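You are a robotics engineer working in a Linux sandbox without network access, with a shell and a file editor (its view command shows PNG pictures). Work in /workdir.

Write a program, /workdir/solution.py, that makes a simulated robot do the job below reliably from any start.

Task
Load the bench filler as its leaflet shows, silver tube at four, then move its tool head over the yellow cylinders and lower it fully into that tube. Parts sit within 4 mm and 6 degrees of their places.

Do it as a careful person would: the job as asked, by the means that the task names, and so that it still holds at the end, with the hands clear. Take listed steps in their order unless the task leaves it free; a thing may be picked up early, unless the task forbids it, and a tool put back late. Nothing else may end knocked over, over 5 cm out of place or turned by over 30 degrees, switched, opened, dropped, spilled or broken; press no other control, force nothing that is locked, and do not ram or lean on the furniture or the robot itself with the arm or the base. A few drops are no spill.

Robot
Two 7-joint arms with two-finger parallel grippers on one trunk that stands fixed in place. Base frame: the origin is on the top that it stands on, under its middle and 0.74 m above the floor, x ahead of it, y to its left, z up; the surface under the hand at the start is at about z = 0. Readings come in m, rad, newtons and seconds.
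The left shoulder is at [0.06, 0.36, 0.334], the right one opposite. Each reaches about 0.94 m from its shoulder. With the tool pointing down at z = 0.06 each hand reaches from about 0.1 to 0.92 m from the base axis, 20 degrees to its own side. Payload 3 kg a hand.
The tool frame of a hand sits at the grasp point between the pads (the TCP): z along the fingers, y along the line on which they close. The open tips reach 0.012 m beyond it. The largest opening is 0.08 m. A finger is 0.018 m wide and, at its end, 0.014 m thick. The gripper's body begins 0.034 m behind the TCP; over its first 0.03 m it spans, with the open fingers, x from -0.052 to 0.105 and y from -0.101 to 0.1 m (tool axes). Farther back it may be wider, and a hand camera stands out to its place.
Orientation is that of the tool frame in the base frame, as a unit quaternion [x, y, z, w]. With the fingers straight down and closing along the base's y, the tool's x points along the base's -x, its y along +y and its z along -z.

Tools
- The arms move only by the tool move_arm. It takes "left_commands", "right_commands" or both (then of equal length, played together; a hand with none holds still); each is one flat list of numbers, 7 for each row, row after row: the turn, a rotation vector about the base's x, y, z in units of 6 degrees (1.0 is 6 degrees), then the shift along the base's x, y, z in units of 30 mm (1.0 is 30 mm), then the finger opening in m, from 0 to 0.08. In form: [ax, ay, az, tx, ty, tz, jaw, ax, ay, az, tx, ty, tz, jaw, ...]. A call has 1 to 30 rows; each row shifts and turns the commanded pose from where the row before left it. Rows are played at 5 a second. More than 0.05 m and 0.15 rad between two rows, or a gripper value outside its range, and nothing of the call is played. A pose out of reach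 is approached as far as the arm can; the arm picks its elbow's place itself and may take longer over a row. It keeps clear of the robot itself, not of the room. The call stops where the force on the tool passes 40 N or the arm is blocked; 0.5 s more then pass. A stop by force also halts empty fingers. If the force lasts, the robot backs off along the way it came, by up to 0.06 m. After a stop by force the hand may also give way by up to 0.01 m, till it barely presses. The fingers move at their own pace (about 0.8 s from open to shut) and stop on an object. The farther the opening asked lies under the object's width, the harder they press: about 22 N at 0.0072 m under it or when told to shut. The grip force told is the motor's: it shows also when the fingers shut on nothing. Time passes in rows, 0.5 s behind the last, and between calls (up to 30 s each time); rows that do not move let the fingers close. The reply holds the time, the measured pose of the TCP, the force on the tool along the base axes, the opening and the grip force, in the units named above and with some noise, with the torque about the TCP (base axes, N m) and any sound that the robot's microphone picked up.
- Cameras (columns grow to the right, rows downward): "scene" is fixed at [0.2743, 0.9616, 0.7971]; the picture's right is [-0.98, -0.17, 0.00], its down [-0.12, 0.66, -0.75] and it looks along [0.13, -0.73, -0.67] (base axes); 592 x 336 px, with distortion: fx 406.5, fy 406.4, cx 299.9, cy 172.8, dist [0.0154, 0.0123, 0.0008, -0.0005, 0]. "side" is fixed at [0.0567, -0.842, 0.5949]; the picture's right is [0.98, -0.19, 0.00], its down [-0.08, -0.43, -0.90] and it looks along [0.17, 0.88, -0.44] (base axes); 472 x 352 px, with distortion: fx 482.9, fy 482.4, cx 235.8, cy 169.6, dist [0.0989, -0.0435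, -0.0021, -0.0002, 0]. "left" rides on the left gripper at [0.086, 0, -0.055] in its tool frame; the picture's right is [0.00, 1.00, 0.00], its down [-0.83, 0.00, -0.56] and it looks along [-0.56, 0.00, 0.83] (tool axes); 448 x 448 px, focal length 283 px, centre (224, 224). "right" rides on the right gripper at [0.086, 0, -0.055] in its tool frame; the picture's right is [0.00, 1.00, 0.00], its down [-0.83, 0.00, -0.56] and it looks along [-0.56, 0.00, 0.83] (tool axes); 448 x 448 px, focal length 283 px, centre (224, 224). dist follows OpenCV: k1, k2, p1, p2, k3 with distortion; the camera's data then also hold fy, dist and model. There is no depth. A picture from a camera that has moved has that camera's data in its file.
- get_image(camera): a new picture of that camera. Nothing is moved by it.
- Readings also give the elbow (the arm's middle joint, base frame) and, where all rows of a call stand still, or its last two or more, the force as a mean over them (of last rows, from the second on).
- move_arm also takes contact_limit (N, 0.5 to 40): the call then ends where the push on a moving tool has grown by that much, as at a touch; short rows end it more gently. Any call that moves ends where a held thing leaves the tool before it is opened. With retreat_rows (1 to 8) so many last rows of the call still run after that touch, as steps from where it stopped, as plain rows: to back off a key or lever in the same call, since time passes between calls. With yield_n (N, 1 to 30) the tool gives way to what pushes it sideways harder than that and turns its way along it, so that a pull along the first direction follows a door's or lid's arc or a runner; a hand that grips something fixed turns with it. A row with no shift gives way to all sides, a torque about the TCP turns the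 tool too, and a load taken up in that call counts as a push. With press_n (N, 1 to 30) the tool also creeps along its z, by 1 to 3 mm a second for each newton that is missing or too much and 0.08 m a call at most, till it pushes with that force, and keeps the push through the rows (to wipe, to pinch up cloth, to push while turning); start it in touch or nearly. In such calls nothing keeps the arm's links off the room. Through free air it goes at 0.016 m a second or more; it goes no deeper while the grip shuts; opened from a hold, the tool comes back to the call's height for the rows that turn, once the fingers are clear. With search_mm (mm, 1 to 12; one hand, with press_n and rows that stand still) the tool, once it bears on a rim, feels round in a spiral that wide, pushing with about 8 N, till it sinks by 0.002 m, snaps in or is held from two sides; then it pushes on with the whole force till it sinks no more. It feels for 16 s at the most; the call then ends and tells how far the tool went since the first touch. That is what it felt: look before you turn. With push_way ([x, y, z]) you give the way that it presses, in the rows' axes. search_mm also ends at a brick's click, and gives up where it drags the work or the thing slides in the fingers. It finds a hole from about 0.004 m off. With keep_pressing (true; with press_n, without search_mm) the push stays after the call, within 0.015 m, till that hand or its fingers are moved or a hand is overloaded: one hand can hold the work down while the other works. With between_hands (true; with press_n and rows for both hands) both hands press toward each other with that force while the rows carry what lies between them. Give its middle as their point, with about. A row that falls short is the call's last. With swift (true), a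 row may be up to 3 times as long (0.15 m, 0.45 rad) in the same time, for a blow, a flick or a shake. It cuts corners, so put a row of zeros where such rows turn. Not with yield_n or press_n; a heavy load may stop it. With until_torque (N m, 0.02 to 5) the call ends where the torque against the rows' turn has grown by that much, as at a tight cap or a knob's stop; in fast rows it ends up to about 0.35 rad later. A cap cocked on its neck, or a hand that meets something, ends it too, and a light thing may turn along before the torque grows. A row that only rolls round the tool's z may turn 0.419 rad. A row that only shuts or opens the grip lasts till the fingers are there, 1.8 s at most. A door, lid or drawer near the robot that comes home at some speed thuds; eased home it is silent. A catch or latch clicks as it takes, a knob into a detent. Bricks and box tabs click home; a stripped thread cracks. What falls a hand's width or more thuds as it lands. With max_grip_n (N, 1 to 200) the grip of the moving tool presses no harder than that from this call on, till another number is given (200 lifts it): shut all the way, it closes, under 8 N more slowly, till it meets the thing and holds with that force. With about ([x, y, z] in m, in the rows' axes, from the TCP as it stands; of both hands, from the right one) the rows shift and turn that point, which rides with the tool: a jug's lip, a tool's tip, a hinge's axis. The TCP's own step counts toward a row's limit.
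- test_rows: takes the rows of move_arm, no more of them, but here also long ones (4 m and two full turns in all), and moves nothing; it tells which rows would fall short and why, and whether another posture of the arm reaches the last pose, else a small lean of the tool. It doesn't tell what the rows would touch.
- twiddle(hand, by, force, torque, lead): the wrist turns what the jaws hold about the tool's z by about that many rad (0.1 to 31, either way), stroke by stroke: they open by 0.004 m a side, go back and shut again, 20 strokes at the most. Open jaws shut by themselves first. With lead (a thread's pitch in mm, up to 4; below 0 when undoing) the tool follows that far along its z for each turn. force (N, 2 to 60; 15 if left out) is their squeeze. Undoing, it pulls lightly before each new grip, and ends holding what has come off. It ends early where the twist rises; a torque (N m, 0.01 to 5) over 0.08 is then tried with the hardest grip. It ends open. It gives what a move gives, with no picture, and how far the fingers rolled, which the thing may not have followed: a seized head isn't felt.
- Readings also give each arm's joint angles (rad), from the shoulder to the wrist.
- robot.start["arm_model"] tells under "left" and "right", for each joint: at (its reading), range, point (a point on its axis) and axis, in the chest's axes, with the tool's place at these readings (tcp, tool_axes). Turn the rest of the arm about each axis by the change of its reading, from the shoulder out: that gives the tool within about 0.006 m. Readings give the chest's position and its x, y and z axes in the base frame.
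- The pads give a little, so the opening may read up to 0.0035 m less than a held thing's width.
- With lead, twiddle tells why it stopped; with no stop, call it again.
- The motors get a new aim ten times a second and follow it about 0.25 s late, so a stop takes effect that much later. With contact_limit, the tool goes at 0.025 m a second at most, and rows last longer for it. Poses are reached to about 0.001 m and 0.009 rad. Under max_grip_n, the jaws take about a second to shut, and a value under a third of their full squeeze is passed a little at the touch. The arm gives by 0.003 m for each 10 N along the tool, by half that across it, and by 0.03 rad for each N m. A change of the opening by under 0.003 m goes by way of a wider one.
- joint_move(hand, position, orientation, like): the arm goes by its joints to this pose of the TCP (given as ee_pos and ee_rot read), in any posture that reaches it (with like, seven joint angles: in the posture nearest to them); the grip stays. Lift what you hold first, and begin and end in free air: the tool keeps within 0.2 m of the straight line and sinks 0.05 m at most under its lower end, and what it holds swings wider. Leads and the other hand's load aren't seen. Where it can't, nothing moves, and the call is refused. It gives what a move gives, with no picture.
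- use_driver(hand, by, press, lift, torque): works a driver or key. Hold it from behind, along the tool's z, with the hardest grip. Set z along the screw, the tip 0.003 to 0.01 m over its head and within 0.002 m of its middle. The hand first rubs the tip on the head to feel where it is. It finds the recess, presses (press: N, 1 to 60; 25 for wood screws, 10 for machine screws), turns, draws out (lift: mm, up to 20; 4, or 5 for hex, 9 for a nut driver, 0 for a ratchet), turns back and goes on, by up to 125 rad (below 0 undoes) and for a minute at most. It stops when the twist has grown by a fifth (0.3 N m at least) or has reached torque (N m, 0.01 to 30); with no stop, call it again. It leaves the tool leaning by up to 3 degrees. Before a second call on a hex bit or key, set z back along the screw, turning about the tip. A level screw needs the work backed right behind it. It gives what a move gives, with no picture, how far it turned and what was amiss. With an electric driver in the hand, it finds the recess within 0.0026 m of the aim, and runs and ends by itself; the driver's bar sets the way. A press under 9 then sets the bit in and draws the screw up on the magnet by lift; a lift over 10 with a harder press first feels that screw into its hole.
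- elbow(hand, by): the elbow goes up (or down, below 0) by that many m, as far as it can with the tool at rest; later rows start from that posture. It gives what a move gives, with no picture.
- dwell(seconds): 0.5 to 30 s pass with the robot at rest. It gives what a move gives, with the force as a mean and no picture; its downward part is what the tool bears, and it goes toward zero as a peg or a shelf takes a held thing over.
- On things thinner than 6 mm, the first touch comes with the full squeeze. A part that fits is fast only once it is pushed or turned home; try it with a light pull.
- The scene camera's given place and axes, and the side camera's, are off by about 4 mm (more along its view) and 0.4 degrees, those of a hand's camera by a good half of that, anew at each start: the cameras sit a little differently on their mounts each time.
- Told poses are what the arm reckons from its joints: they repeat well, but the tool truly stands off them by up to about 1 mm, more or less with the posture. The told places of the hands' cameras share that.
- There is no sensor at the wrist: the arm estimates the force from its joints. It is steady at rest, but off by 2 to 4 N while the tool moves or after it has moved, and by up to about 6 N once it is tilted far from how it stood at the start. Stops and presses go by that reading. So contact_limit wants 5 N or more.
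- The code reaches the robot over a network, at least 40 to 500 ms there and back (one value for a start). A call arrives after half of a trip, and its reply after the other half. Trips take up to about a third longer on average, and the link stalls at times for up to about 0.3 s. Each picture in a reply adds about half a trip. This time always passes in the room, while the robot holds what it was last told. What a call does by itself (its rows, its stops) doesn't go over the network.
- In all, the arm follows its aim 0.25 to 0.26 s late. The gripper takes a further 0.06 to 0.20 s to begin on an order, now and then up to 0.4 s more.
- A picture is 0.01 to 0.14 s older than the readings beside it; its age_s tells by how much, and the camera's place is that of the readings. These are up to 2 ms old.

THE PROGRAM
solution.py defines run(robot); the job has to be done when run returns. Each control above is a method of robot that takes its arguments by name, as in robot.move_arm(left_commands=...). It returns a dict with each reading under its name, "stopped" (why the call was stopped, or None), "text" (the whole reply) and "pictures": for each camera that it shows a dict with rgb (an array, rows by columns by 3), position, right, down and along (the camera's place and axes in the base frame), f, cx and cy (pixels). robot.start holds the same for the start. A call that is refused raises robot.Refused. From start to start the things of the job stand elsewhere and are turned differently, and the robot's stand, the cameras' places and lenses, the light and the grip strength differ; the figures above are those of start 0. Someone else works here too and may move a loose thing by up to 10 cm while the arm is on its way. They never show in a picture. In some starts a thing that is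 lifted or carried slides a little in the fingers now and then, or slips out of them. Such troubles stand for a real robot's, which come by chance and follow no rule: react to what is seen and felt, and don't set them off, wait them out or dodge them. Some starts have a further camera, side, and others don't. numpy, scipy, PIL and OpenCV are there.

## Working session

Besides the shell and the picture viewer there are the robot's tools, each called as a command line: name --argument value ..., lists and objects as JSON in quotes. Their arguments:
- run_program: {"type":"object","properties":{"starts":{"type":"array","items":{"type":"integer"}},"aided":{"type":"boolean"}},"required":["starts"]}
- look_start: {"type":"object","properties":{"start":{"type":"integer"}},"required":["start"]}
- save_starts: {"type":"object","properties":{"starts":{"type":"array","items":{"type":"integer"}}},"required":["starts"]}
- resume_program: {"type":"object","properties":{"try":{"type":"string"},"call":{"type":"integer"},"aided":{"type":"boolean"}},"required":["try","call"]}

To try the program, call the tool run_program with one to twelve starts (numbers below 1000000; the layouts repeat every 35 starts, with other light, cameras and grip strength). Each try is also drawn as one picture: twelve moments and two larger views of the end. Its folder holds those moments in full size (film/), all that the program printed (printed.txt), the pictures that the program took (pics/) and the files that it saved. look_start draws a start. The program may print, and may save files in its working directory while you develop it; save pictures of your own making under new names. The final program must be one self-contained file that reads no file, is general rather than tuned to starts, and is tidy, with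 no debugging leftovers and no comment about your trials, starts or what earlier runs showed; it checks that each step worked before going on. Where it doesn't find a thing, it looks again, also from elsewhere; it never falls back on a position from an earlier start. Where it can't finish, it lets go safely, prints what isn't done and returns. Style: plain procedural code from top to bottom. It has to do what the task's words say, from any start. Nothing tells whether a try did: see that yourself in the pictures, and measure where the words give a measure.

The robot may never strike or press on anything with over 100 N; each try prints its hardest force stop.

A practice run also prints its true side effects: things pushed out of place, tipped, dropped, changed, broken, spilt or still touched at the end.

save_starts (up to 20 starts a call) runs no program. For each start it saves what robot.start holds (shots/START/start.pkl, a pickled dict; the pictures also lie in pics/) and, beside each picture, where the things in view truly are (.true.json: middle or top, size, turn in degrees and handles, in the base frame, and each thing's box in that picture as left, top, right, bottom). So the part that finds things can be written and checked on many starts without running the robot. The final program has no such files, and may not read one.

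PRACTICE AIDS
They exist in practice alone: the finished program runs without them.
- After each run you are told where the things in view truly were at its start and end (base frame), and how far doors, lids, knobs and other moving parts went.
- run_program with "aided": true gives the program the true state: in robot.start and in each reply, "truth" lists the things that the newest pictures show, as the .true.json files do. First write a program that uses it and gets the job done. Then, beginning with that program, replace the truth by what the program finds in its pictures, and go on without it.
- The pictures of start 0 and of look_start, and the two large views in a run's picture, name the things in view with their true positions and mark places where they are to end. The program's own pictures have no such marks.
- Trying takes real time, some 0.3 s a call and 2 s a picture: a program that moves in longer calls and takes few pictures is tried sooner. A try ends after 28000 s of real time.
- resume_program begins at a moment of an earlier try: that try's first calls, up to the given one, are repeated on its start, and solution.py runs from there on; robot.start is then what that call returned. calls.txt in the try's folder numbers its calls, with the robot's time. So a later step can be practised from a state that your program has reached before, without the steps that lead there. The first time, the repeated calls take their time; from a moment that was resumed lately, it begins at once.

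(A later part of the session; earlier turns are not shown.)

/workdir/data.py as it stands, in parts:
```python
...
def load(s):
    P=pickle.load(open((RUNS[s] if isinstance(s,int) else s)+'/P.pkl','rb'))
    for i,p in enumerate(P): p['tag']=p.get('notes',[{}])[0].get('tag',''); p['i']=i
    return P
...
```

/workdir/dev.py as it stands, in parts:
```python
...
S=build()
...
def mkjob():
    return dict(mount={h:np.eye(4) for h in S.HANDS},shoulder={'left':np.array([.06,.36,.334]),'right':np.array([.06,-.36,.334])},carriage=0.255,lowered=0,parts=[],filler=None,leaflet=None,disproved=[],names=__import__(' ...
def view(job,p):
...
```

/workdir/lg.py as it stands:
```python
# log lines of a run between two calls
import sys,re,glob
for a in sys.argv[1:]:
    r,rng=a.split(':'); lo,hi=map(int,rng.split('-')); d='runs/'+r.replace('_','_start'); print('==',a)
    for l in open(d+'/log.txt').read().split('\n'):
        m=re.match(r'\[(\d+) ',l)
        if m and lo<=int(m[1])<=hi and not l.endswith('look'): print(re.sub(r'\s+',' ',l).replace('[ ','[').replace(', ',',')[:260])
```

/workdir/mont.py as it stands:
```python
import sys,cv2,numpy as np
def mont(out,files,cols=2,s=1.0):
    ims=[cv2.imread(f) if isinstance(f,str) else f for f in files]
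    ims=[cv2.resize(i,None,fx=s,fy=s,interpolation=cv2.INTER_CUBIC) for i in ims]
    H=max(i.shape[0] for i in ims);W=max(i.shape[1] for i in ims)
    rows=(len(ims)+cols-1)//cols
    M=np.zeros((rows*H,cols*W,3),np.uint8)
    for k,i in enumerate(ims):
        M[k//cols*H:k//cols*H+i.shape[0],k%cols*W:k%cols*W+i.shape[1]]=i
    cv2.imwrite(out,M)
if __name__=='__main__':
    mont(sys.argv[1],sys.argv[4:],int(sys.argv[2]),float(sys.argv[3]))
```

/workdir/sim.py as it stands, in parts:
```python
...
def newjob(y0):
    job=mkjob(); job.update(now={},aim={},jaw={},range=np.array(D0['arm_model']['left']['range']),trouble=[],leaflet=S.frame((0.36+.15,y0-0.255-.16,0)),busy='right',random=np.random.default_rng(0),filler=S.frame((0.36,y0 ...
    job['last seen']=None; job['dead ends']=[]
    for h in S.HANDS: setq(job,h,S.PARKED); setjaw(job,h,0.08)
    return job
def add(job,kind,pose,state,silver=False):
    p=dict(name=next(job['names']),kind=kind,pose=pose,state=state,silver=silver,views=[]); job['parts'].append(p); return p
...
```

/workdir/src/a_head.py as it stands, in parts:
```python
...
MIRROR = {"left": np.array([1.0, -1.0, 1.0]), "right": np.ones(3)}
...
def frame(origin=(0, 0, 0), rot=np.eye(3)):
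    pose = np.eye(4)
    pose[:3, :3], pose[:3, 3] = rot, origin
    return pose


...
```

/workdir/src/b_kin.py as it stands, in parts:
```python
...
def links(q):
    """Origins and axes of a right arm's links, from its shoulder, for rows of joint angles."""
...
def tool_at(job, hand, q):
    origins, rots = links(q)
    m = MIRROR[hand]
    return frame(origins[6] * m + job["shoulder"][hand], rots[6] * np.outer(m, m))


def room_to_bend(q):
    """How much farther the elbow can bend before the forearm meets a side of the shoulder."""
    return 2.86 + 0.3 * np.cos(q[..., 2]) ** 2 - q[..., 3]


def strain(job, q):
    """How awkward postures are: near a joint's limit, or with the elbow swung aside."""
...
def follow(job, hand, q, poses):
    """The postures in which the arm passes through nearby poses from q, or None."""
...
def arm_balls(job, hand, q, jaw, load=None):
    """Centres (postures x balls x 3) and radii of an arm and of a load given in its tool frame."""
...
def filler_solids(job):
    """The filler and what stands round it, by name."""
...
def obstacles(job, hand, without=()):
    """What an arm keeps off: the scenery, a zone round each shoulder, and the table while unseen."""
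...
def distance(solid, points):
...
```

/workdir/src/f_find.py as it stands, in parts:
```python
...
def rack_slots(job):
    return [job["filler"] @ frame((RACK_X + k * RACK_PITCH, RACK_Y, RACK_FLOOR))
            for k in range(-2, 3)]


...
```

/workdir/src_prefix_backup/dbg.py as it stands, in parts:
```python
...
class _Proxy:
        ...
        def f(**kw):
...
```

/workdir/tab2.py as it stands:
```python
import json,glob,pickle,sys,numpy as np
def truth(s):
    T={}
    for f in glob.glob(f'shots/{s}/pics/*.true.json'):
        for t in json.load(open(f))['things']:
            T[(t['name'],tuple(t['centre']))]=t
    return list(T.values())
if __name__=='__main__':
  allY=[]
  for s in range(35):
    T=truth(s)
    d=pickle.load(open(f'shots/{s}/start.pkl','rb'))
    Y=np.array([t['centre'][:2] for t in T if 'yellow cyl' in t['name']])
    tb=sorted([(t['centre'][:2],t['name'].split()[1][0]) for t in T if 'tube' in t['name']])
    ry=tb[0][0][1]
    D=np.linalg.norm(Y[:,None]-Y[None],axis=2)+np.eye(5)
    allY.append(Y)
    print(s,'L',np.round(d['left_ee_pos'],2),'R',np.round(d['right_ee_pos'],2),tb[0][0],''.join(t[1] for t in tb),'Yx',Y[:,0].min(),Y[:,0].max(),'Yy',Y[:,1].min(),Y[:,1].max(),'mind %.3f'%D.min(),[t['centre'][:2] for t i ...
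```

```bash
cd /workdir; cat data.py | head -60; cat src/dbg.py; cat t_plan.py; cat sim.py | head -80
```

```text
import pickle,glob,numpy as np,cv2
from mont import mont
RUNS={int(d.split('start')[1]):d for d in sorted(glob.glob('runs/01[23]_start*'))}
def load(s):
    P=pickle.load(open((RUNS[s] if isinstance(s,int) else s)+'/P.pkl','rb'))
    for i,p in enumerate(P): p['tag']=p.get('notes',[{}])[0].get('tag',''); p['i']=i
    return P
def up(p): return np.ascontiguousarray(p['pic']['rgb'][::-1,::-1,::-1])
def things(p): return p['truth']['things'] if isinstance(p['truth'],dict) else p['truth']


# ---- development wrapper
import pickle, time, traceback
np.set_printoptions(precision=4, suppress=True, linewidth=200)
_LOG = []
_PICS = []
_STATE = {"n": 0, "clock": 0}
def log(*a):
    _LOG.append("[%d %.0f p%d] " % (_STATE["n"], _STATE["clock"], len(_PICS) - 1) + " ".join(str(x) for x in a))
def note(**kw):
    _PICS[-1].setdefault("notes", []).append(kw)
_KEPT = []
def _light(job):
    return {**{k: v for k, v in job.items() if k not in ("robot", "now", "names", "lookouts")}, "parts": [{**p, "views": []} for p in job["parts"]], "now": {k: v for k, v in job["now"].items() if k not in ("pictures", "truth")}}
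def keep(job, views):
    _KEPT.append((pickle.dumps(_light(job)), len(_PICS), len(views)))
def against(kind, pose):
    T = _PICS[-1].get("truth")
    if not T: return "at %s tilt %.0f" % (middle_of(kind, pose), np.degrees(tilt(pose)))
    T = [t for t in (T["things"] if isinstance(T, dict) else T) if ("tube" if kind == "tube" else "yellow cyl") in t["name"]]
    if not T: return "NO TRUTH"
    c = middle_of(kind, pose); t = min(T, key=lambda t: length(c - t["centre"]))
    ye = (np.degrees(np.arctan2(pose[1, 0], pose[0, 0])) - t["yaw"] + 45) % 90 - 45 if kind == "holder" and t["tilt"] < 20 else 0
    return "true %s err %s tilt %.1f/%s yaw %.1f" % (t["centre"], (1000 * (c - t["centre"])).round(1), np.degrees(tilt(pose)), t["tilt"], ye)
class _Proxy:
    def __init__(self, robot):
        self._r = robot; self.start = robot.start; self.Refused = robot.Refused; self.last = robot.start
    def __getattr__(self, name):
        def f(**kw):
            try:
                r = getattr(self._r, name)(**kw)
            except self.Refused as e:
                log("REFUSED", name, e); raise
            _STATE["n"] += 1
            if _STATE["n"] > 1000 or time.process_time() - _STATE["t"] > 900: raise RuntimeError("dev budget")
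            if "clock" in r:
                self.last = r; _STATE["clock"] = r["clock"]
                extra = [l for l in r["text"].split("\n") if not l.startswith(("clock", "left_", "right_", "chest", "head pan", "stops so far", "left joints", "right joints"))]
                if extra or r["stopped"]: log("TEXT", name, r["stopped"], extra)
            for c, p in r["pictures"].items():
                _PICS.append(dict(cam=c, pic=p, truth=r.get("truth"), n=_STATE["n"], now={k: v for k, v in self.last.items() if k not in ("pictures", "text", "truth")}))
            return r
        return f
_run = run
def run(robot):
    t = _STATE["t"] = time.process_time()
    try:
        _run(_Proxy(robot))
    except Exception:
        log(traceback.format_exc()); print(traceback.format_exc()[-600:])
    log("cpu %.0f" % (time.process_time() - t))
    open("log.txt", "w").write("\n".join(_LOG) + "\n")
    pickle.dump(_PICS, open("P.pkl", "wb")); pickle.dump(_KEPT, open("K.pkl", "wb"))
from sim import *
from multiprocessing import Pool
def one(s):
    job,y0=layout(s); out=[f'{s} y0={y0}']; t=time.time()
    for kind in('holder','tube'):
        while S.loose(job,kind):
            plan=S.next_move(job,kind)
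            if not plan: out.append('NOPLAN'); break
            out.append(move(job,plan))
            if len(out)>16: break
        out.append('\n   ')
    return ' | '.join(out[:-1])+f' {time.time()-t:.0f}s'
for r in Pool(2).imap(one,[int(a) for a in sys.argv[1:]]): print(r)
# kinematic stand-in for planning tests
from dev import *
from tab2 import truth
import pickle,itertools
from scipy.spatial.transform import Rotation
D0=pickle.load(open('shots/0/start.pkl','rb'))
def setq(job,h,q):
    T=S.tool_at(job,h,q); job['now'].update({h+'_joint angles':q,h+'_ee_pos':T[:3,3],h+'_ee_rot':Rotation.from_matrix(T[:3,:3]).as_quat()}); job['aim'][h]=T
def setjaw(job,h,w): job['now'][h+'_gripper_width']=job['jaw'][h]=w
def newjob(y0):
    job=mkjob(); job.update(now={},aim={},jaw={},range=np.array(D0['arm_model']['left']['range']),trouble=[],leaflet=S.frame((0.36+.15,y0-0.255-.16,0)),busy='right',random=np.random.default_rng(0),filler=S.frame((0.36,y0-0.255,0)))
    job['last seen']=None; job['dead ends']=[]
    for h in S.HANDS: setq(job,h,S.PARKED); setjaw(job,h,0.08)
    return job
def add(job,kind,pose,state,silver=False):
    p=dict(name=next(job['names']),kind=kind,pose=pose,state=state,silver=silver,views=[]); job['parts'].append(p); return p
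def layout(s):
    T=truth(s); y0=round([t for t in T if 'tube' in t['name']][0]['centre'][1]-0.12,3); job=newjob(y0)
    for t in T:
        if 'leaflet' in t['name']: job['leaflet']=S.frame((*t['centre'][:2],0),S.turn(2,np.radians(t['yaw']+90)))@S.frame((-.0965,0,0))
        if 'yellow cyl' in t['name']: add(job,'holder',S.frame((*t['centre'][:2],0),S.turn(2,np.radians(t['yaw']))),'standing')
    for i,g in enumerate(S.rack_slots(job)): add(job,'tube',g,'seated',i==1)
    return job,y0
def yawlean(pose): return int(round(np.degrees(np.arctan2(-pose[0,1],pose[1,1])))),int(round(np.degrees(np.arctan2(-pose[2,0],-pose[2,2]))))
def move(job,plan):
    h,part=plan['hand'],plan['part']; kind=part['kind']; out={}
    setq(job,S.OTHER[h],S.PARKED); job['busy']=h; setjaw(job,h,S.PICK_JAW[kind])
    stops=[]
    def swing(job,hand,q,l=0): stops.append(q); setq(job,hand,q); return True
    S.swing_to=swing
    ok=S.travel(job,h,plan['hover']); setq(job,h,plan['hover']); S.forget(job,part); grip=S.inverse(plan['pose'])@part['pose']; setjaw(job,h,S.WIDTH[kind])
    poses=[plan['target']@S.frame(rot=S.turn(2,np.radians(sp)))@S.inverse(grip) for sp in range(0,360,S.SYMMETRY[kind])]
    o=S.plan_hovers(job,h,poses,S.PUT_JAW[kind],S.LEAST_RISE[kind],S.RISE[kind]); txt=f'{h[0]}{plan["cost"]:.1f}{yawlean(plan["pose"])}'
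    if not ok: txt+='NOROUTE1'
    if not o: txt+='NOPUT'
    else:
        part['grip']=grip; t=time.time(); stops[:]=list(S.plan_bypass(job,h,part,plan['target'])); txt+=f' {time.time()-t:.0f}s'; ok=True
        if not stops: ok=S.travel(job,h,o[0][3],S.part_balls(kind,grip)); txt+=' GEN'
        setq(job,h,stops[-1] if ok else o[0][3])
        Q=[plan['hover']]+stops; path=np.vstack([[S.apply(S.tool_at(job,h,q),grip[:3,3]) for q in np.linspace(a,b,8)] for a,b in zip(Q,Q[1:])]) if ok else np.zeros((1,3))
        txt+=f' n{len(stops)} z{100*path[:,2].max():.0f} L{100*S.length(np.diff(path,axis=0)).sum():.0f}'+('' if ok else 'NOROUTE2'); job['path']=path
    part['pose']=plan['target']; part['state']='seated'; job['parts'].append(part)
    return txt.replace(', ',',')
def reach(job,plan):
    h=plan['hand']; setq(job,S.OTHER[h],S.PARKED); job['busy']=h; setjaw(job,h,0)
    def swing(job,hand,q,l=0): setq(job,hand,q); return True
    S.swing_to=swing
    return S.travel(job,h,plan['hover'])
```

```bash
cd /workdir; sed -n 244,256p runs/030_start48/calls.txt | cut -c1-250; python lg.py 030_51:160-240 | grep -v " jm " | cut -c1-230
```

```text
244 362.1 s joint_move
245 367.2 s joint_move
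246 369.9 s joint_move
247 371.3 s move_arm
248 372.4 s dwell
249 372.5 s get_image
250 373.4 s move_arm
251 375.9 s joint_move
252 377.4 s move_arm
253 378.4 s dwell
254 378.6 s get_image
255 379.4 s move_arm
256 382.1 s joint_move
== 030_51:160-240
[162 258 p33] look left [0.3217 0.4499 0.2216] 0.24
[164 259 p34] head [0.2553 -0.0008] share 0.94
[168 267 p34] knob 0.0276 [-0.3 1.2 0. ]
[169 270 p34] TEXT move_arm None ['heard: click,click']
[169 270 p34] slid 0.03856256658139229 [1.2 0.7 1.3]
[173 276 p34] look left [0.3211 0.2335 0.2208] 0.24
[175 278 p35] head [0.0394 -0.0005] share 0.78
[175 278 p35] CARRY holder 5 left cost 4.27 [0.2188 0.3651 0.0269] [-0.66 -0.16 -0.74] to [0.2471 0.0252 0.0284] [-1.98 1.19 1.33 2.86 -1.04 1.54 0.55]
[179 290 p35] TEXT joint_move stopped (left hand): the force on the tool passed its limit at 61 N (the readings are from after the stop); the commanded pose is now the measured one ['stopped (left hand): the force on the tool pass
[179 290 p35] PUSH holder left cost -7.28 [0.2212 0.4087 0.0309] [-0.16 -0.07 -0.98] [-0.0066 -0.0797 0. ] [0.36 0.18 -0.79 2.8 -2.82 -0.41 -0.3 ]
[181 304 p35] TEXT joint_move stopped (left hand): the force on the tool passed its limit at 42 N (the readings are from after the stop); the commanded pose is now the measured one ['stopped (left hand): the force on the tool pass
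[181 304 p35] PUSH holder left cost -5.33 [0.2189 0.4084 0.0292] [-0.38 -0.66 -0.64] [-0.0001 -0.04 0. ] [-1.62 0.03 0.99 2.92 0.35 1.05 0.12]
[184 319 p36] locate holder 1 lying 0.63 true [0.196,0.367,0.025] err [0.4 0.7 0. ] tilt 95.2/96 yaw 0.0
[185 324 p36] TEXT move_arm None ['the left wrist leant on something,up to 21 N']
[186 327 p36] TEXT move_arm None ['the left wrist leant on something,up to 19 N']
[187 328 p36] TEXT move_arm None ['the left wrist leant on something,up to 9 N']
[188 330 p36] TEXT move_arm None ['the left wrist leant on something,up to 6 N']
[188 330 p36] forget holder 5 [0.1963 0.3277 0.025 ]
[188 330 p36] NO VIEW [0.1963 0.3277 0.03 ] 0.33 [-90.1371 -60.1371 -30.1371 -0.1371 29.8629 59.8629 89.8629] (0,-10)
[192 338 p36] look left [0.36 0.1948 0.0512] 0.32
[195 342 p37] look left [0.2794 -0.055 0.0303] 0.42
[198 346 p38] look left [0.24 0.175 0.0302] 0.42
[200 347 p39] locate holder 1 lying 0.74 true [0.194,0.336,0.025] err [-0.3 -0. 0. ] tilt 95.2/96 yaw 0.0
[200 347 p39] CARRY holder 7 left cost 4.56 [0.2152 0.3281 0.0269] [-0.41 -0.12 -0.91] to [0.2296 -0.0049 0.0003] [0.17 0.41 -0.24 2.66 -2.78 -0.54 -0.8 ]
[207 370 p40] locate holder 1 lying 0.72 true [0.194,0.336,0.025] err [-0.9 0.3 0. ] tilt 95.2/96 yaw 0.0
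[207 370 p40] adjust [-0.6 0.3 0. ] [-0. -0. 0.1]
[209 375 p40] forget holder 7 [0.1931 0.3363 0.025 ]
[210 376 p40] NO BYPASS
[210 376 p40] put plan cost 1.27 [0.9 0.8 0.22 1.7 -0.03 1.97 0.15]
[212 384 p40] REFUSED joint_move it found no way there; nothing moved
[212 384 p40] refused left [-0.44,-0.69,0.17,2.48,-2.33,-0.25,-1.04] [0.19,-0.42,0.25,2.57,-1.51,0.45,-1.2]
[218 393 p41] held share 0.89 change [-1.1 4.6 1.5] [3.8 2.5 2. ] true [0.229,-0.002,0.087] err [0.4 -0.7 -0.4] tilt 4.7/4 yaw -0.5
[222 397 p42] held share 0.93 change [0.3 -0.3 0.2] [-0.3 -0.3 0.6] true [0.229,-0.004,0.05] err [0.5 -0.4 -0.5] tilt 0.5/1 yaw 0.4
[223 399 p42] before [0.3 -0.2 13.9] [0.08 0.17 0.24]
[224 401 p42] TEXT move_arm stopped in row 5 (left hand): the force on the tool changed by as much as was asked; the commanded pose now lies on the row's line,as far along as the tool got ["stopped in row 5 (left hand): the force 
[224 401 p42] down [0.2 -0.2 -0.1] [-0.9 -2.5 1.2]
[228 404 p43] locate holder 1 standing 0.86 true [0.229,-0.005,0.035] err [0.3 -0.5 0.3] tilt 0.0/0 yaw 0.1
[230 411 p43] look left [0.3211 0.2343 0.2212] 0.24
[232 413 p44] head [0.0395 -0.0012] share 0.77
[236 421 p44] knob 0.0276 [0.7 1.8 2.7]
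[237 424 p44] TEXT move_arm None ['heard: click,click,click']
[237 424 p44] slid 0.25536073352022615 [0.5 0.2 1.3]
```

```bash
cd /workdir; grep -E "^\[(4[0-9]|5[0-2]|17[3-9]|18[0-8]) " runs/030_start51/log.txt | sed 's/  */ /g' | cut -c1-420; ls runs/030_start51 runs/030_start51/film | head -40
```

```text
[40 62 p9] jm right [0.2021 0.0398 0.108 ] qerr 0.049 [1.243, 0.162, 0.058, 2.513, -0.503, 0.703, -0.641]
[43 64 p10] locate holder 1 standing 0.88 true [0.201, 0.04, 0.035] err [ 0.4 0.3 -0. ] tilt 0.0/0 yaw -0.3
[43 64 p10] adjust [-0.7 0.5 -0. ] [ 0. -0. -0.9]
[45 69 p10] forget holder 4 [0.2014 0.0403 0.035 ]
[46 70 p10] put plan cost 0.96 [ 0.9 0.86 0.38 1.45 -0.77 0.71 -2. ]
[47 73 p10] jm right [0.3219 0.1628 0.1268] qerr 0.008 [0.925, 0.403, 0.211, 2.126, -0.567, 0.609, -1.433]
[48 75 p10] jm right [0.3599 0.346 0.1251] qerr 0.010 [0.899, 0.857, 0.38, 1.449, -0.777, 0.714, -1.988]
[50 76 p11] LOST holder [0.3601 0.3463 0.1244] 0.0
[173 276 p34] look left [0.3211 0.2335 0.2208] 0.24
[175 278 p35] head [ 0.0394 -0.0005] share 0.78
[175 278 p35] CARRY holder 5 left cost 4.27 [0.2188 0.3651 0.0269] [-0.66 -0.16 -0.74] to [0.2471 0.0252 0.0284] [-1.98 1.19 1.33 2.86 -1.04 1.54 0.55]
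[177 287 p35] jm left [0.3699 0.5912 0.5534] qerr 0.014 [-0.627, -0.497, -0.01, 1.998, -0.005, 1.642, 0.555]
[178 289 p35] jm left [0.2984 0.5623 0.1657] qerr 0.064 [-1.199, 0.29, 0.674, 2.33, -0.377, 1.634, 0.496]
[179 290 p35] TEXT joint_move stopped (left hand): the force on the tool passed its limit at 61 N (the readings are from after the stop); the commanded pose is now the measured one ['stopped (left hand): the force on the tool passed its limit at 61 N (the readings are from after the stop); the commanded pose is now the measured one']
[179 290 p35] jm left [0.2778 0.4 0.1289] qerr 0.734 [-1.368, 0.374, 0.855, 2.41, -0.431, 1.599, 0.48]
[179 290 p35] PUSH holder left cost -7.28 [0.2212 0.4087 0.0309] [-0.16 -0.07 -0.98] [-0.0066 -0.0797 0. ] [ 0.36 0.18 -0.79 2.8 -2.82 -0.41 -0.3 ]
[181 304 p35] TEXT joint_move stopped (left hand): the force on the tool passed its limit at 42 N (the readings are from after the stop); the commanded pose is now the measured one ['stopped (left hand): the force on the tool passed its limit at 42 N (the readings are from after the stop); the commanded pose is now the measured one']
[181 304 p35] jm left [0.1884 0.586 0.1362] qerr 0.203 [-1.433, 0.321, 0.827, 2.433, -0.403, 1.545, 0.429]
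[181 304 p35] PUSH holder left cost -5.33 [0.2189 0.4084 0.0292] [-0.38 -0.66 -0.64] [-0.0001 -0.04 0. ] [-1.62 0.03 0.99 2.92 0.35 1.05 0.12]
[182 318 p35] jm left [0.2189 0.4084 0.0892] qerr 0.063 [-1.553, 0.03, 0.932, 2.922, 0.353, 1.054, 0.117]
[184 319 p36] locate holder 1 lying 0.63 true [0.196, 0.367, 0.025] err [0.4 0.7 0. ] tilt 95.2/96 yaw 0.0
[185 324 p36] TEXT move_arm None ['the left wrist leant on something, up to 21 N']
[186 327 p36] TEXT move_arm None ['the left wrist leant on something, up to 19 N']
[187 328 p36] TEXT move_arm None ['the left wrist leant on something, up to 9 N']
[188 330 p36] TEXT move_arm None ['the left wrist leant on something, up to 6 N']
[188 330 p36] forget holder 5 [0.1963 0.3277 0.025 ]
[188 330 p36] NO VIEW [0.1963 0.3277 0.03 ] 0.33 [-90.1371 -60.1371 -30.1371 -0.1371 29.8629 59.8629 89.8629] (0, -10)
runs/030_start51:
K.pkl
P.pkl
calls.txt
film
film.png
log.txt
pics
printed.txt
solution.py

runs/030_start51/film:
00_0s.png
01_38s.png
02_73s.png
03_98s.png
04_143s.png
05_206s.png
06_302s.png
07_419s.png
08_579s.png
09_676s.png
10_792s.png
11_900s.png
```

```bash
cd /workdir; cat dev.py; cat > t65.py <<'E'
from sim import *
job=newjob(0.45); job['carriage']=0.039
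for i,g in enumerate(S.rack_slots(job)): add(job,'tube',g,'seated',i==1)
names=[f'zone{i}' for i in range(3)]+[f'room{i}' for i in range(10)]+list(S.filler_solids(job))+[f'tube{i}' for i in range(5)]
sol=S.obstacles(job,'left')
def rep(q,jaw=0.06):
    q=np.array(q); c,r=S.arm_balls(job,'left',q,jaw); out=[]
    for n,s in zip(names,sol):
        d=S.distance(s,c[0])-r; k=d.argmin()
        if d[k]<0.06: out.append(f'{n}:{1000*d[k]:.0f}(b{k})')
    o,_=S.links(q); f=lambda v:(v*S.MIRROR['left']+job['shoulder']['left']).round(3)
    print(q.round(2),'tcp',f(o[6]),'wrist',f(o[4]),'elbow',f(o[3]),out)
a=np.array([-1.199,0.29,0.674,2.33,-0.377,1.634,0.496]); b=np.array([-1.98,1.19,1.33,2.86,-1.04,1.54,0.55])
for q in np.linspace(a,b,7): rep(q)
print()
rep([-1.368,0.374,0.855,2.41,-0.431,1.599,0.48]); rep([-1.433,0.321,0.827,2.433,-0.403,1.545,0.429]); rep([-1.553,0.03,0.932,2.922,0.353,1.054,0.117],0)
E
python t65.py; python - <<'E'
from data import *
P=load('runs/030_start51')
print(P[36]['now'])
E
```

```text
import sys,types,time,numpy as np,cv2
from data import *
np.set_printoptions(precision=4,suppress=True,linewidth=200)
def build(names=('a_head','b_kin','c_move','d_plan','e_see','f_find','g_main')):
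    m=types.ModuleType('S'); m.log=lambda *a:(print(*a) if m.VERBOSE else None); m.VERBOSE=False; m.note=lambda **k:None; m.against=lambda *a:''
    for n in names: exec(compile(open(f'src/{n}.py').read(),f'src/{n}.py','exec'),m.__dict__)
    return m
S=build()
class R:
    def __init__(s,p): s.p=p
    def dwell(s,seconds): return s.p['now']
    def get_image(s,camera): return {'pictures':{camera:s.p['pic']}}
def mkjob():
    return dict(mount={h:np.eye(4) for h in S.HANDS},shoulder={'left':np.array([.06,.36,.334]),'right':np.array([.06,-.36,.334])},carriage=0.255,lowered=0,parts=[],filler=None,leaflet=None,disproved=[],names=__import__('itertools').count())
def view(job,p):
    job['robot']=R(p); job['now']=p['now']; return S.shoot(job,p['cam'])
def draw(p,v,items,scale=1,crop=None):
    I=cv2.resize(np.ascontiguousarray(p['pic']['rgb'][...,::-1]),None,fx=scale,fy=scale,interpolation=cv2.INTER_CUBIC); c=None
    for shape,pose,solids,col in items:
        for ch,pieces in S.SHAPES[shape].items():
            pts,n=S.outline(v,pose,pieces,solids,np.zeros((0,2))); px=(S.project(v,S.apply(pose,pts))+0.5)*scale-0.5
            if c is None: c=(S.project(v,S.apply(pose,np.vstack(pieces)))+0.5)*scale; c=(c.min(0)+c.max(0))/2
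            for u in px: cv2.circle(I,tuple(np.round(u).astype(int)),0,col,-1)
    if crop: I=cv2.getRectSubPix(I,crop,tuple(np.round(c)+0.5))
    return np.ascontiguousarray(I[::-1,::-1])
def calib(P,job=None):
    job=job or mkjob()
    V=[view(job,p) for p in P if p['tag']=='cal']; job['mount'],job['filler']=S.fit_mounts([(v,f) for v in V for f in [S.spot_filler(v)] if f is not None])
    return job
def tpose(t):
    return S.frame([*t['centre'][:2],t['foot_top_z'][0]],S.turn(2,np.radians(t['yaw'])))
def kind_of(t): return 'tube' if 'tube' in t['name'] else 'holder' if 'yellow cyl' in t['name'] else None
def closest(job,p,kind):
    return min([t for t in things(p) if kind_of(t)==kind],key=lambda t:S.length(t['centre']-S.tool(job,p['cam'])[:3,3]+[0,0,.04]))
def tsolids(job,p,but=None):
    sol=list(S.filler_solids(job).values())+S.room_solids(job)
    for t in things(p):
        if kind_of(t) and t is not but and t['tilt']<20: sol+=S.part_solids(dict(kind=kind_of(t),pose=tpose(t)))
    return sol
def drawm(p,v,items,scale=3,crop=(300,300)):
    I=cv2.resize(np.ascontiguousarray(p['pic']['rgb'][...,::-1]),None,fx=scale,fy=scale,interpolation=cv2.INTER_CUBIC); c=None
    for shape,pose,solids in items:
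        px=np.zeros((0,2))
        for ch,pieces in S.SHAPES[shape].items():
            pts,n=S.outline(v,pose,pieces,solids,px); px=S.project(v,S.apply(pose,pts)); pieces=list(S.SHAPES[shape].values())[-1]
            if c is None: c=(S.project(v,S.apply(pose,np.vstack(pieces)))+0.5)*scale; c=(c.min(0)+c.max(0))/2
            if not len(pts): continue
            sharp=ch in('yellow','red'); off,con=S.edges(v['colour' if sharp else ch],px,n,3,False)
            pol=(S.sample(v[ch],px-3*n)>S.HUE)&(S.sample(v[ch],px+3*n)<S.HUE+0.05) if sharp else con>-1
            for u,o,k,g in zip(px,off,con,pol):
                col=(255,0,255) if not g else (255,0,0) if k<0.06 else (0,255,0) if abs(o)<1.2 else (0,0,255)
                cv2.circle(I,tuple(np.round((u+0.5)*scale-0.5).astype(int)),1,col,-1)
    if crop: I=cv2.getRectSubPix(I,crop,tuple(np.round(c)+0.5))
    return np.ascontiguousarray(I[::-1,::-1])
def label(I,t):
    cv2.putText(I,t,(3,14),0,0.45,(0,0,0),3); cv2.putText(I,t,(3,14),0,0.45,(255,255,255),1); return I
[-1.2   0.29  0.67  2.33 -0.38  1.63  0.5 ] tcp [0.299 0.562 0.165] wrist [0.428 0.586 0.348] elbow [0.163 0.483 0.618] ['rail:47(b55)', 'far post:42(b55)', 'tube0:58(b79)', 'tube1:28(b87)', 'tube2:26(b72)', 'tube3:41(b54)']
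[-1.33  0.44  0.78  2.42 -0.49  1.62  0.5 ] tcp [0.257 0.538 0.121] wrist [0.403 0.575 0.289] elbow [0.161 0.528 0.595] ['rail:30(b65)', 'far post:30(b65)', 'rack:56(b72)', 'tube0:2(b79)', 'tube1:-13(b72)', 'tube2:-7(b73)', 'tube3:17(b68)', 'tube4:41(b13)']
[-1.46  0.59  0.89  2.51 -0.6   1.6   0.51] tcp [0.225 0.505 0.09 ] wrist [0.377 0.553 0.249] elbow [0.148 0.57  0.568] ['plate:60(b72)', 'rail:33(b13)', 'far post:26(b13)', 'rack:25(b72)', 'tube0:-10(b19)', 'tube1:-14(b58)', 'tube2:-6(b69)', 'tube3:5(b13)', 'tube4:22(b15)']
[-1.59  0.74  1.    2.6  -0.71  1.59  0.52] tcp [0.205 0.468 0.071] wrist [0.354 0.527 0.229] elbow [0.125 0.607 0.537] ['zone0:47(b89)', 'plate:44(b73)', 'strip:54(b55)', 'tray:57(b64)', 'rail:14(b14)', 'far post:9(b15)', 'rack:37(b19)', 'tube0:-21(b47)', 'tube1:-16(b70)', 'tube2:18(b70)', 'tube3:28(b14)', 'tube4:38(b16)']
[-1.72  0.89  1.11  2.68 -0.82  1.57  0.53] tcp [0.198 0.43  0.063] wrist [0.335 0.5   0.227] elbow [0.093 0.637 0.504] ['zone0:24(b89)', 'room4:52(b89)', 'room6:60(b77)', 'plate:45(b73)', 'strip:54(b73)', 'tray:58(b73)', 'rail:28(b14)', 'far post:24(b15)', 'rack:27(b17)', 'tube0:15(b47)', 'tube1:23(b70)', 'tube2:45(b70)']
[-1.85  1.04  1.22  2.77 -0.93  1.56  0.54] tcp [0.203 0.394 0.065] wrist [0.318 0.477 0.24 ] elbow [0.055 0.657 0.47 ] ['zone0:17(b77)', 'room4:56(b89)', 'room5:53(b77)', 'room6:44(b77)', 'plate:52(b72)', 'strip:46(b72)', 'tray:52(b73)', 'rail:55(b14)', 'rack:52(b17)', 'tube0:50(b47)', 'tube1:52(b56)']
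[-1.98  1.19  1.33  2.86 -1.04  1.54  0.55] tcp [0.219 0.366 0.076] wrist [0.301 0.46  0.263] elbow [0.014 0.668 0.433] ['zone0:6(b77)', 'room5:42(b77)', 'room6:33(b77)', 'strip:59(b72)', 'bracket:55(b65)', 'handle:40(b65)']

[-1.37  0.37  0.86  2.41 -0.43  1.6   0.48] tcp [0.279 0.535 0.139] wrist [0.412 0.569 0.317] elbow [0.154 0.51  0.608] ['rail:38(b65)', 'far post:33(b65)', 'tube0:21(b79)', 'tube1:11(b72)', 'tube2:-3(b72)', 'tube3:34(b68)', 'tube4:59(b69)']
[-1.43  0.32  0.83  2.43 -0.4   1.54  0.43] tcp [0.264 0.554 0.139] wrist [0.386 0.596 0.324] elbow [0.141 0.503 0.616] ['rail:53(b65)', 'far post:47(b65)', 'tube0:19(b79)', 'tube1:3(b72)', 'tube2:13(b73)', 'tube3:45(b68)']
[-1.55  0.03  0.93  2.92  0.35  1.05  0.12] tcp [0.218 0.408 0.089] wrist [0.261 0.502 0.289] elbow [0.127 0.417 0.648] ['zone0:28(b77)', 'room6:40(b77)', 'tube0:30(b70)', 'tube1:37(b69)']
{'stopped': None, 'clock': 319.3, 'left_ee_pos': [0.2188, 0.4083, 0.0893], 'left_ee_rot': [-0.451, 0.786, -0.212, -0.366], 'left_contact_force': [0.2, 0.6, 0.0], 'left_mean force': [0.19, 0.62, 0.0], 'left_torque': [-0.05, 0.04, 0.28], 'left_gripper_width': 0.0, 'left_grip_force': 0.1, 'left_joint angles': [-1.552, 0.03, 0.932, 2.92, 0.353, 1.054, 0.119], 'left_elbow': [0.1271, 0.417, 0.6481], 'right_ee_pos': [0.3963, -0.6434, 0.5426], 'right_ee_rot': [0.344, 0.939, -0.001, 0.002], 'right_contact_force': [2.4, -1.5, 0.2], 'right_mean force': [2.48, -1.48, 0.18], 'right_torque': [0.19, 0.42, 0.07], 'right_gripper_width': 0.0598, 'right_grip_force': 0.0, 'right_joint angles': [-0.668, -0.351, -0.026, 1.902, -0.009, 1.587, 0.009], 'right_elbow': [0.0339, -0.3422, 0.6592], 'chest position': [0.0002, 0.0, 0.3339], 'chest axes': [[1.0, 0.0, 0.0], [0.0, 1.0, 0.0], [0.0, 0.0, 1.0]], 'stops so far': '2, the hardest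 at 61 N'}
```

View /workdir/runs/030_start51/film/06_302s.png

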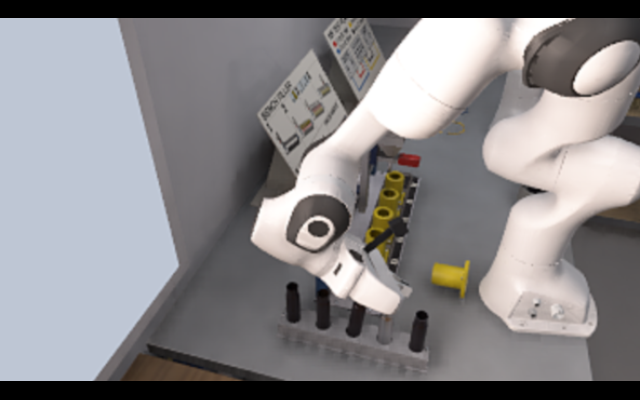

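```bash
cd /workdir; cat > t66.py <<'E'
from sim import *
job=newjob(0.40)
for i,g in enumerate(S.rack_slots(job)): add(job,'tube',g,'seated',i==1)
names=[f'zone{i}' for i in range(3)]+[f'room{i}' for i in range(10)]+list(S.filler_solids(job))+[f'tube{i}' for i in range(5)]
sol=S.obstacles(job,'left')
def rep(q,jaw=0.042):
    q=np.array(q); c,r=S.arm_balls(job,'left',q,jaw); out=[]
    for n,s in zip(names,sol):
        d=S.distance(s,c[0])-r; k=d.argmin()
        if d[k]<0.03: out.append(f'{n}:{1000*d[k]:.0f}(b{k})')
    o,_=S.links(q); f=lambda v:(v*S.MIRROR['left']+job['shoulder']['left']).round(3)
    print(q.round(3),'tcp',f(o[6]),'bend %.3f'%S.room_to_bend(q),'strain %.2f'%S.strain(job,q),out)
P=load('runs/030_start48')
for q in ([0.44,-0.71,-1.08,2.84,-0.84,0.89,-0.68],P[57]['now']['left_joint angles']):
    q=np.array(q); rep(q); T=S.tool_at(job,'left',q)
    for z in (.16,.14,.12,.1067):
        t=S.follow(job,'left',q,[S.frame((*T[:2,3],z),T[:3,:3])])
        if t is None: print(z,None)
        else: rep(t[0])
E
python t66.py
```

```text
[ 0.44 -0.71 -1.08  2.84 -0.84  0.89 -0.68] tcp [0.355 0.523 0.191] bend 0.087 strain 0.32 ['hopper:14(b64)', 'funnel:28(b55)']
[ 0.503 -0.604 -1.189  2.855 -0.883  0.757 -0.665] tcp [0.355 0.523 0.16 ] bend 0.047 strain 0.40 ['zone0:29(b7)', 'hopper:15(b64)', 'funnel:28(b64)', 'handle:28(b31)', 'tube2:30(b87)']
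[ 0.568 -0.523 -1.275  2.858 -0.901  0.662 -0.658] tcp [0.355 0.523 0.14 ] bend 0.027 strain 0.46 ['zone0:29(b7)', 'hopper:18(b65)', 'funnel:28(b64)', 'handle:28(b55)', 'tube1:22(b89)', 'tube2:13(b87)', 'tube3:25(b79)']
[ 0.667 -0.431 -1.388  2.859 -0.905  0.557 -0.656] tcp [0.355 0.523 0.12 ] bend 0.011 strain 0.51 ['hopper:25(b65)', 'handle:28(b65)', 'tube1:18(b89)', 'tube2:6(b87)', 'tube3:21(b79)']
[ 0.766 -0.365 -1.491  2.858 -0.895  0.481 -0.661] tcp [0.355 0.523 0.107] bend 0.004 strain 0.55 ['hopper:22(b10)', 'handle:28(b65)', 'tube1:15(b92)', 'tube2:6(b86)', 'tube3:18(b82)']
[ 0.433 -0.628 -1.087  2.855 -0.808  0.798 -0.71 ] tcp [0.356 0.52  0.177] bend 0.070 strain 0.34 ['hopper:13(b64)', 'funnel:27(b55)', 'handle:26(b31)']
[ 0.471 -0.563 -1.147  2.862 -0.824  0.72  -0.706] tcp [0.356 0.52  0.16 ] bend 0.048 strain 0.40 ['hopper:13(b64)', 'funnel:27(b64)', 'handle:26(b31)']
[ 0.536 -0.478 -1.229  2.868 -0.833  0.622 -0.705] tcp [0.356 0.52  0.14 ] bend 0.026 strain 0.46 ['hopper:17(b65)', 'funnel:27(b64)', 'handle:27(b55)', 'tube1:24(b89)', 'tube2:14(b89)', 'tube3:23(b79)']
[ 0.635 -0.38  -1.338  2.87  -0.82   0.514 -0.715] tcp [0.356 0.52  0.12 ] bend 0.006 strain 0.51 ['hopper:23(b10)', 'handle:27(b65)', 'tube1:20(b89)', 'tube2:7(b89)', 'tube3:19(b79)']
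0.1067 None
```

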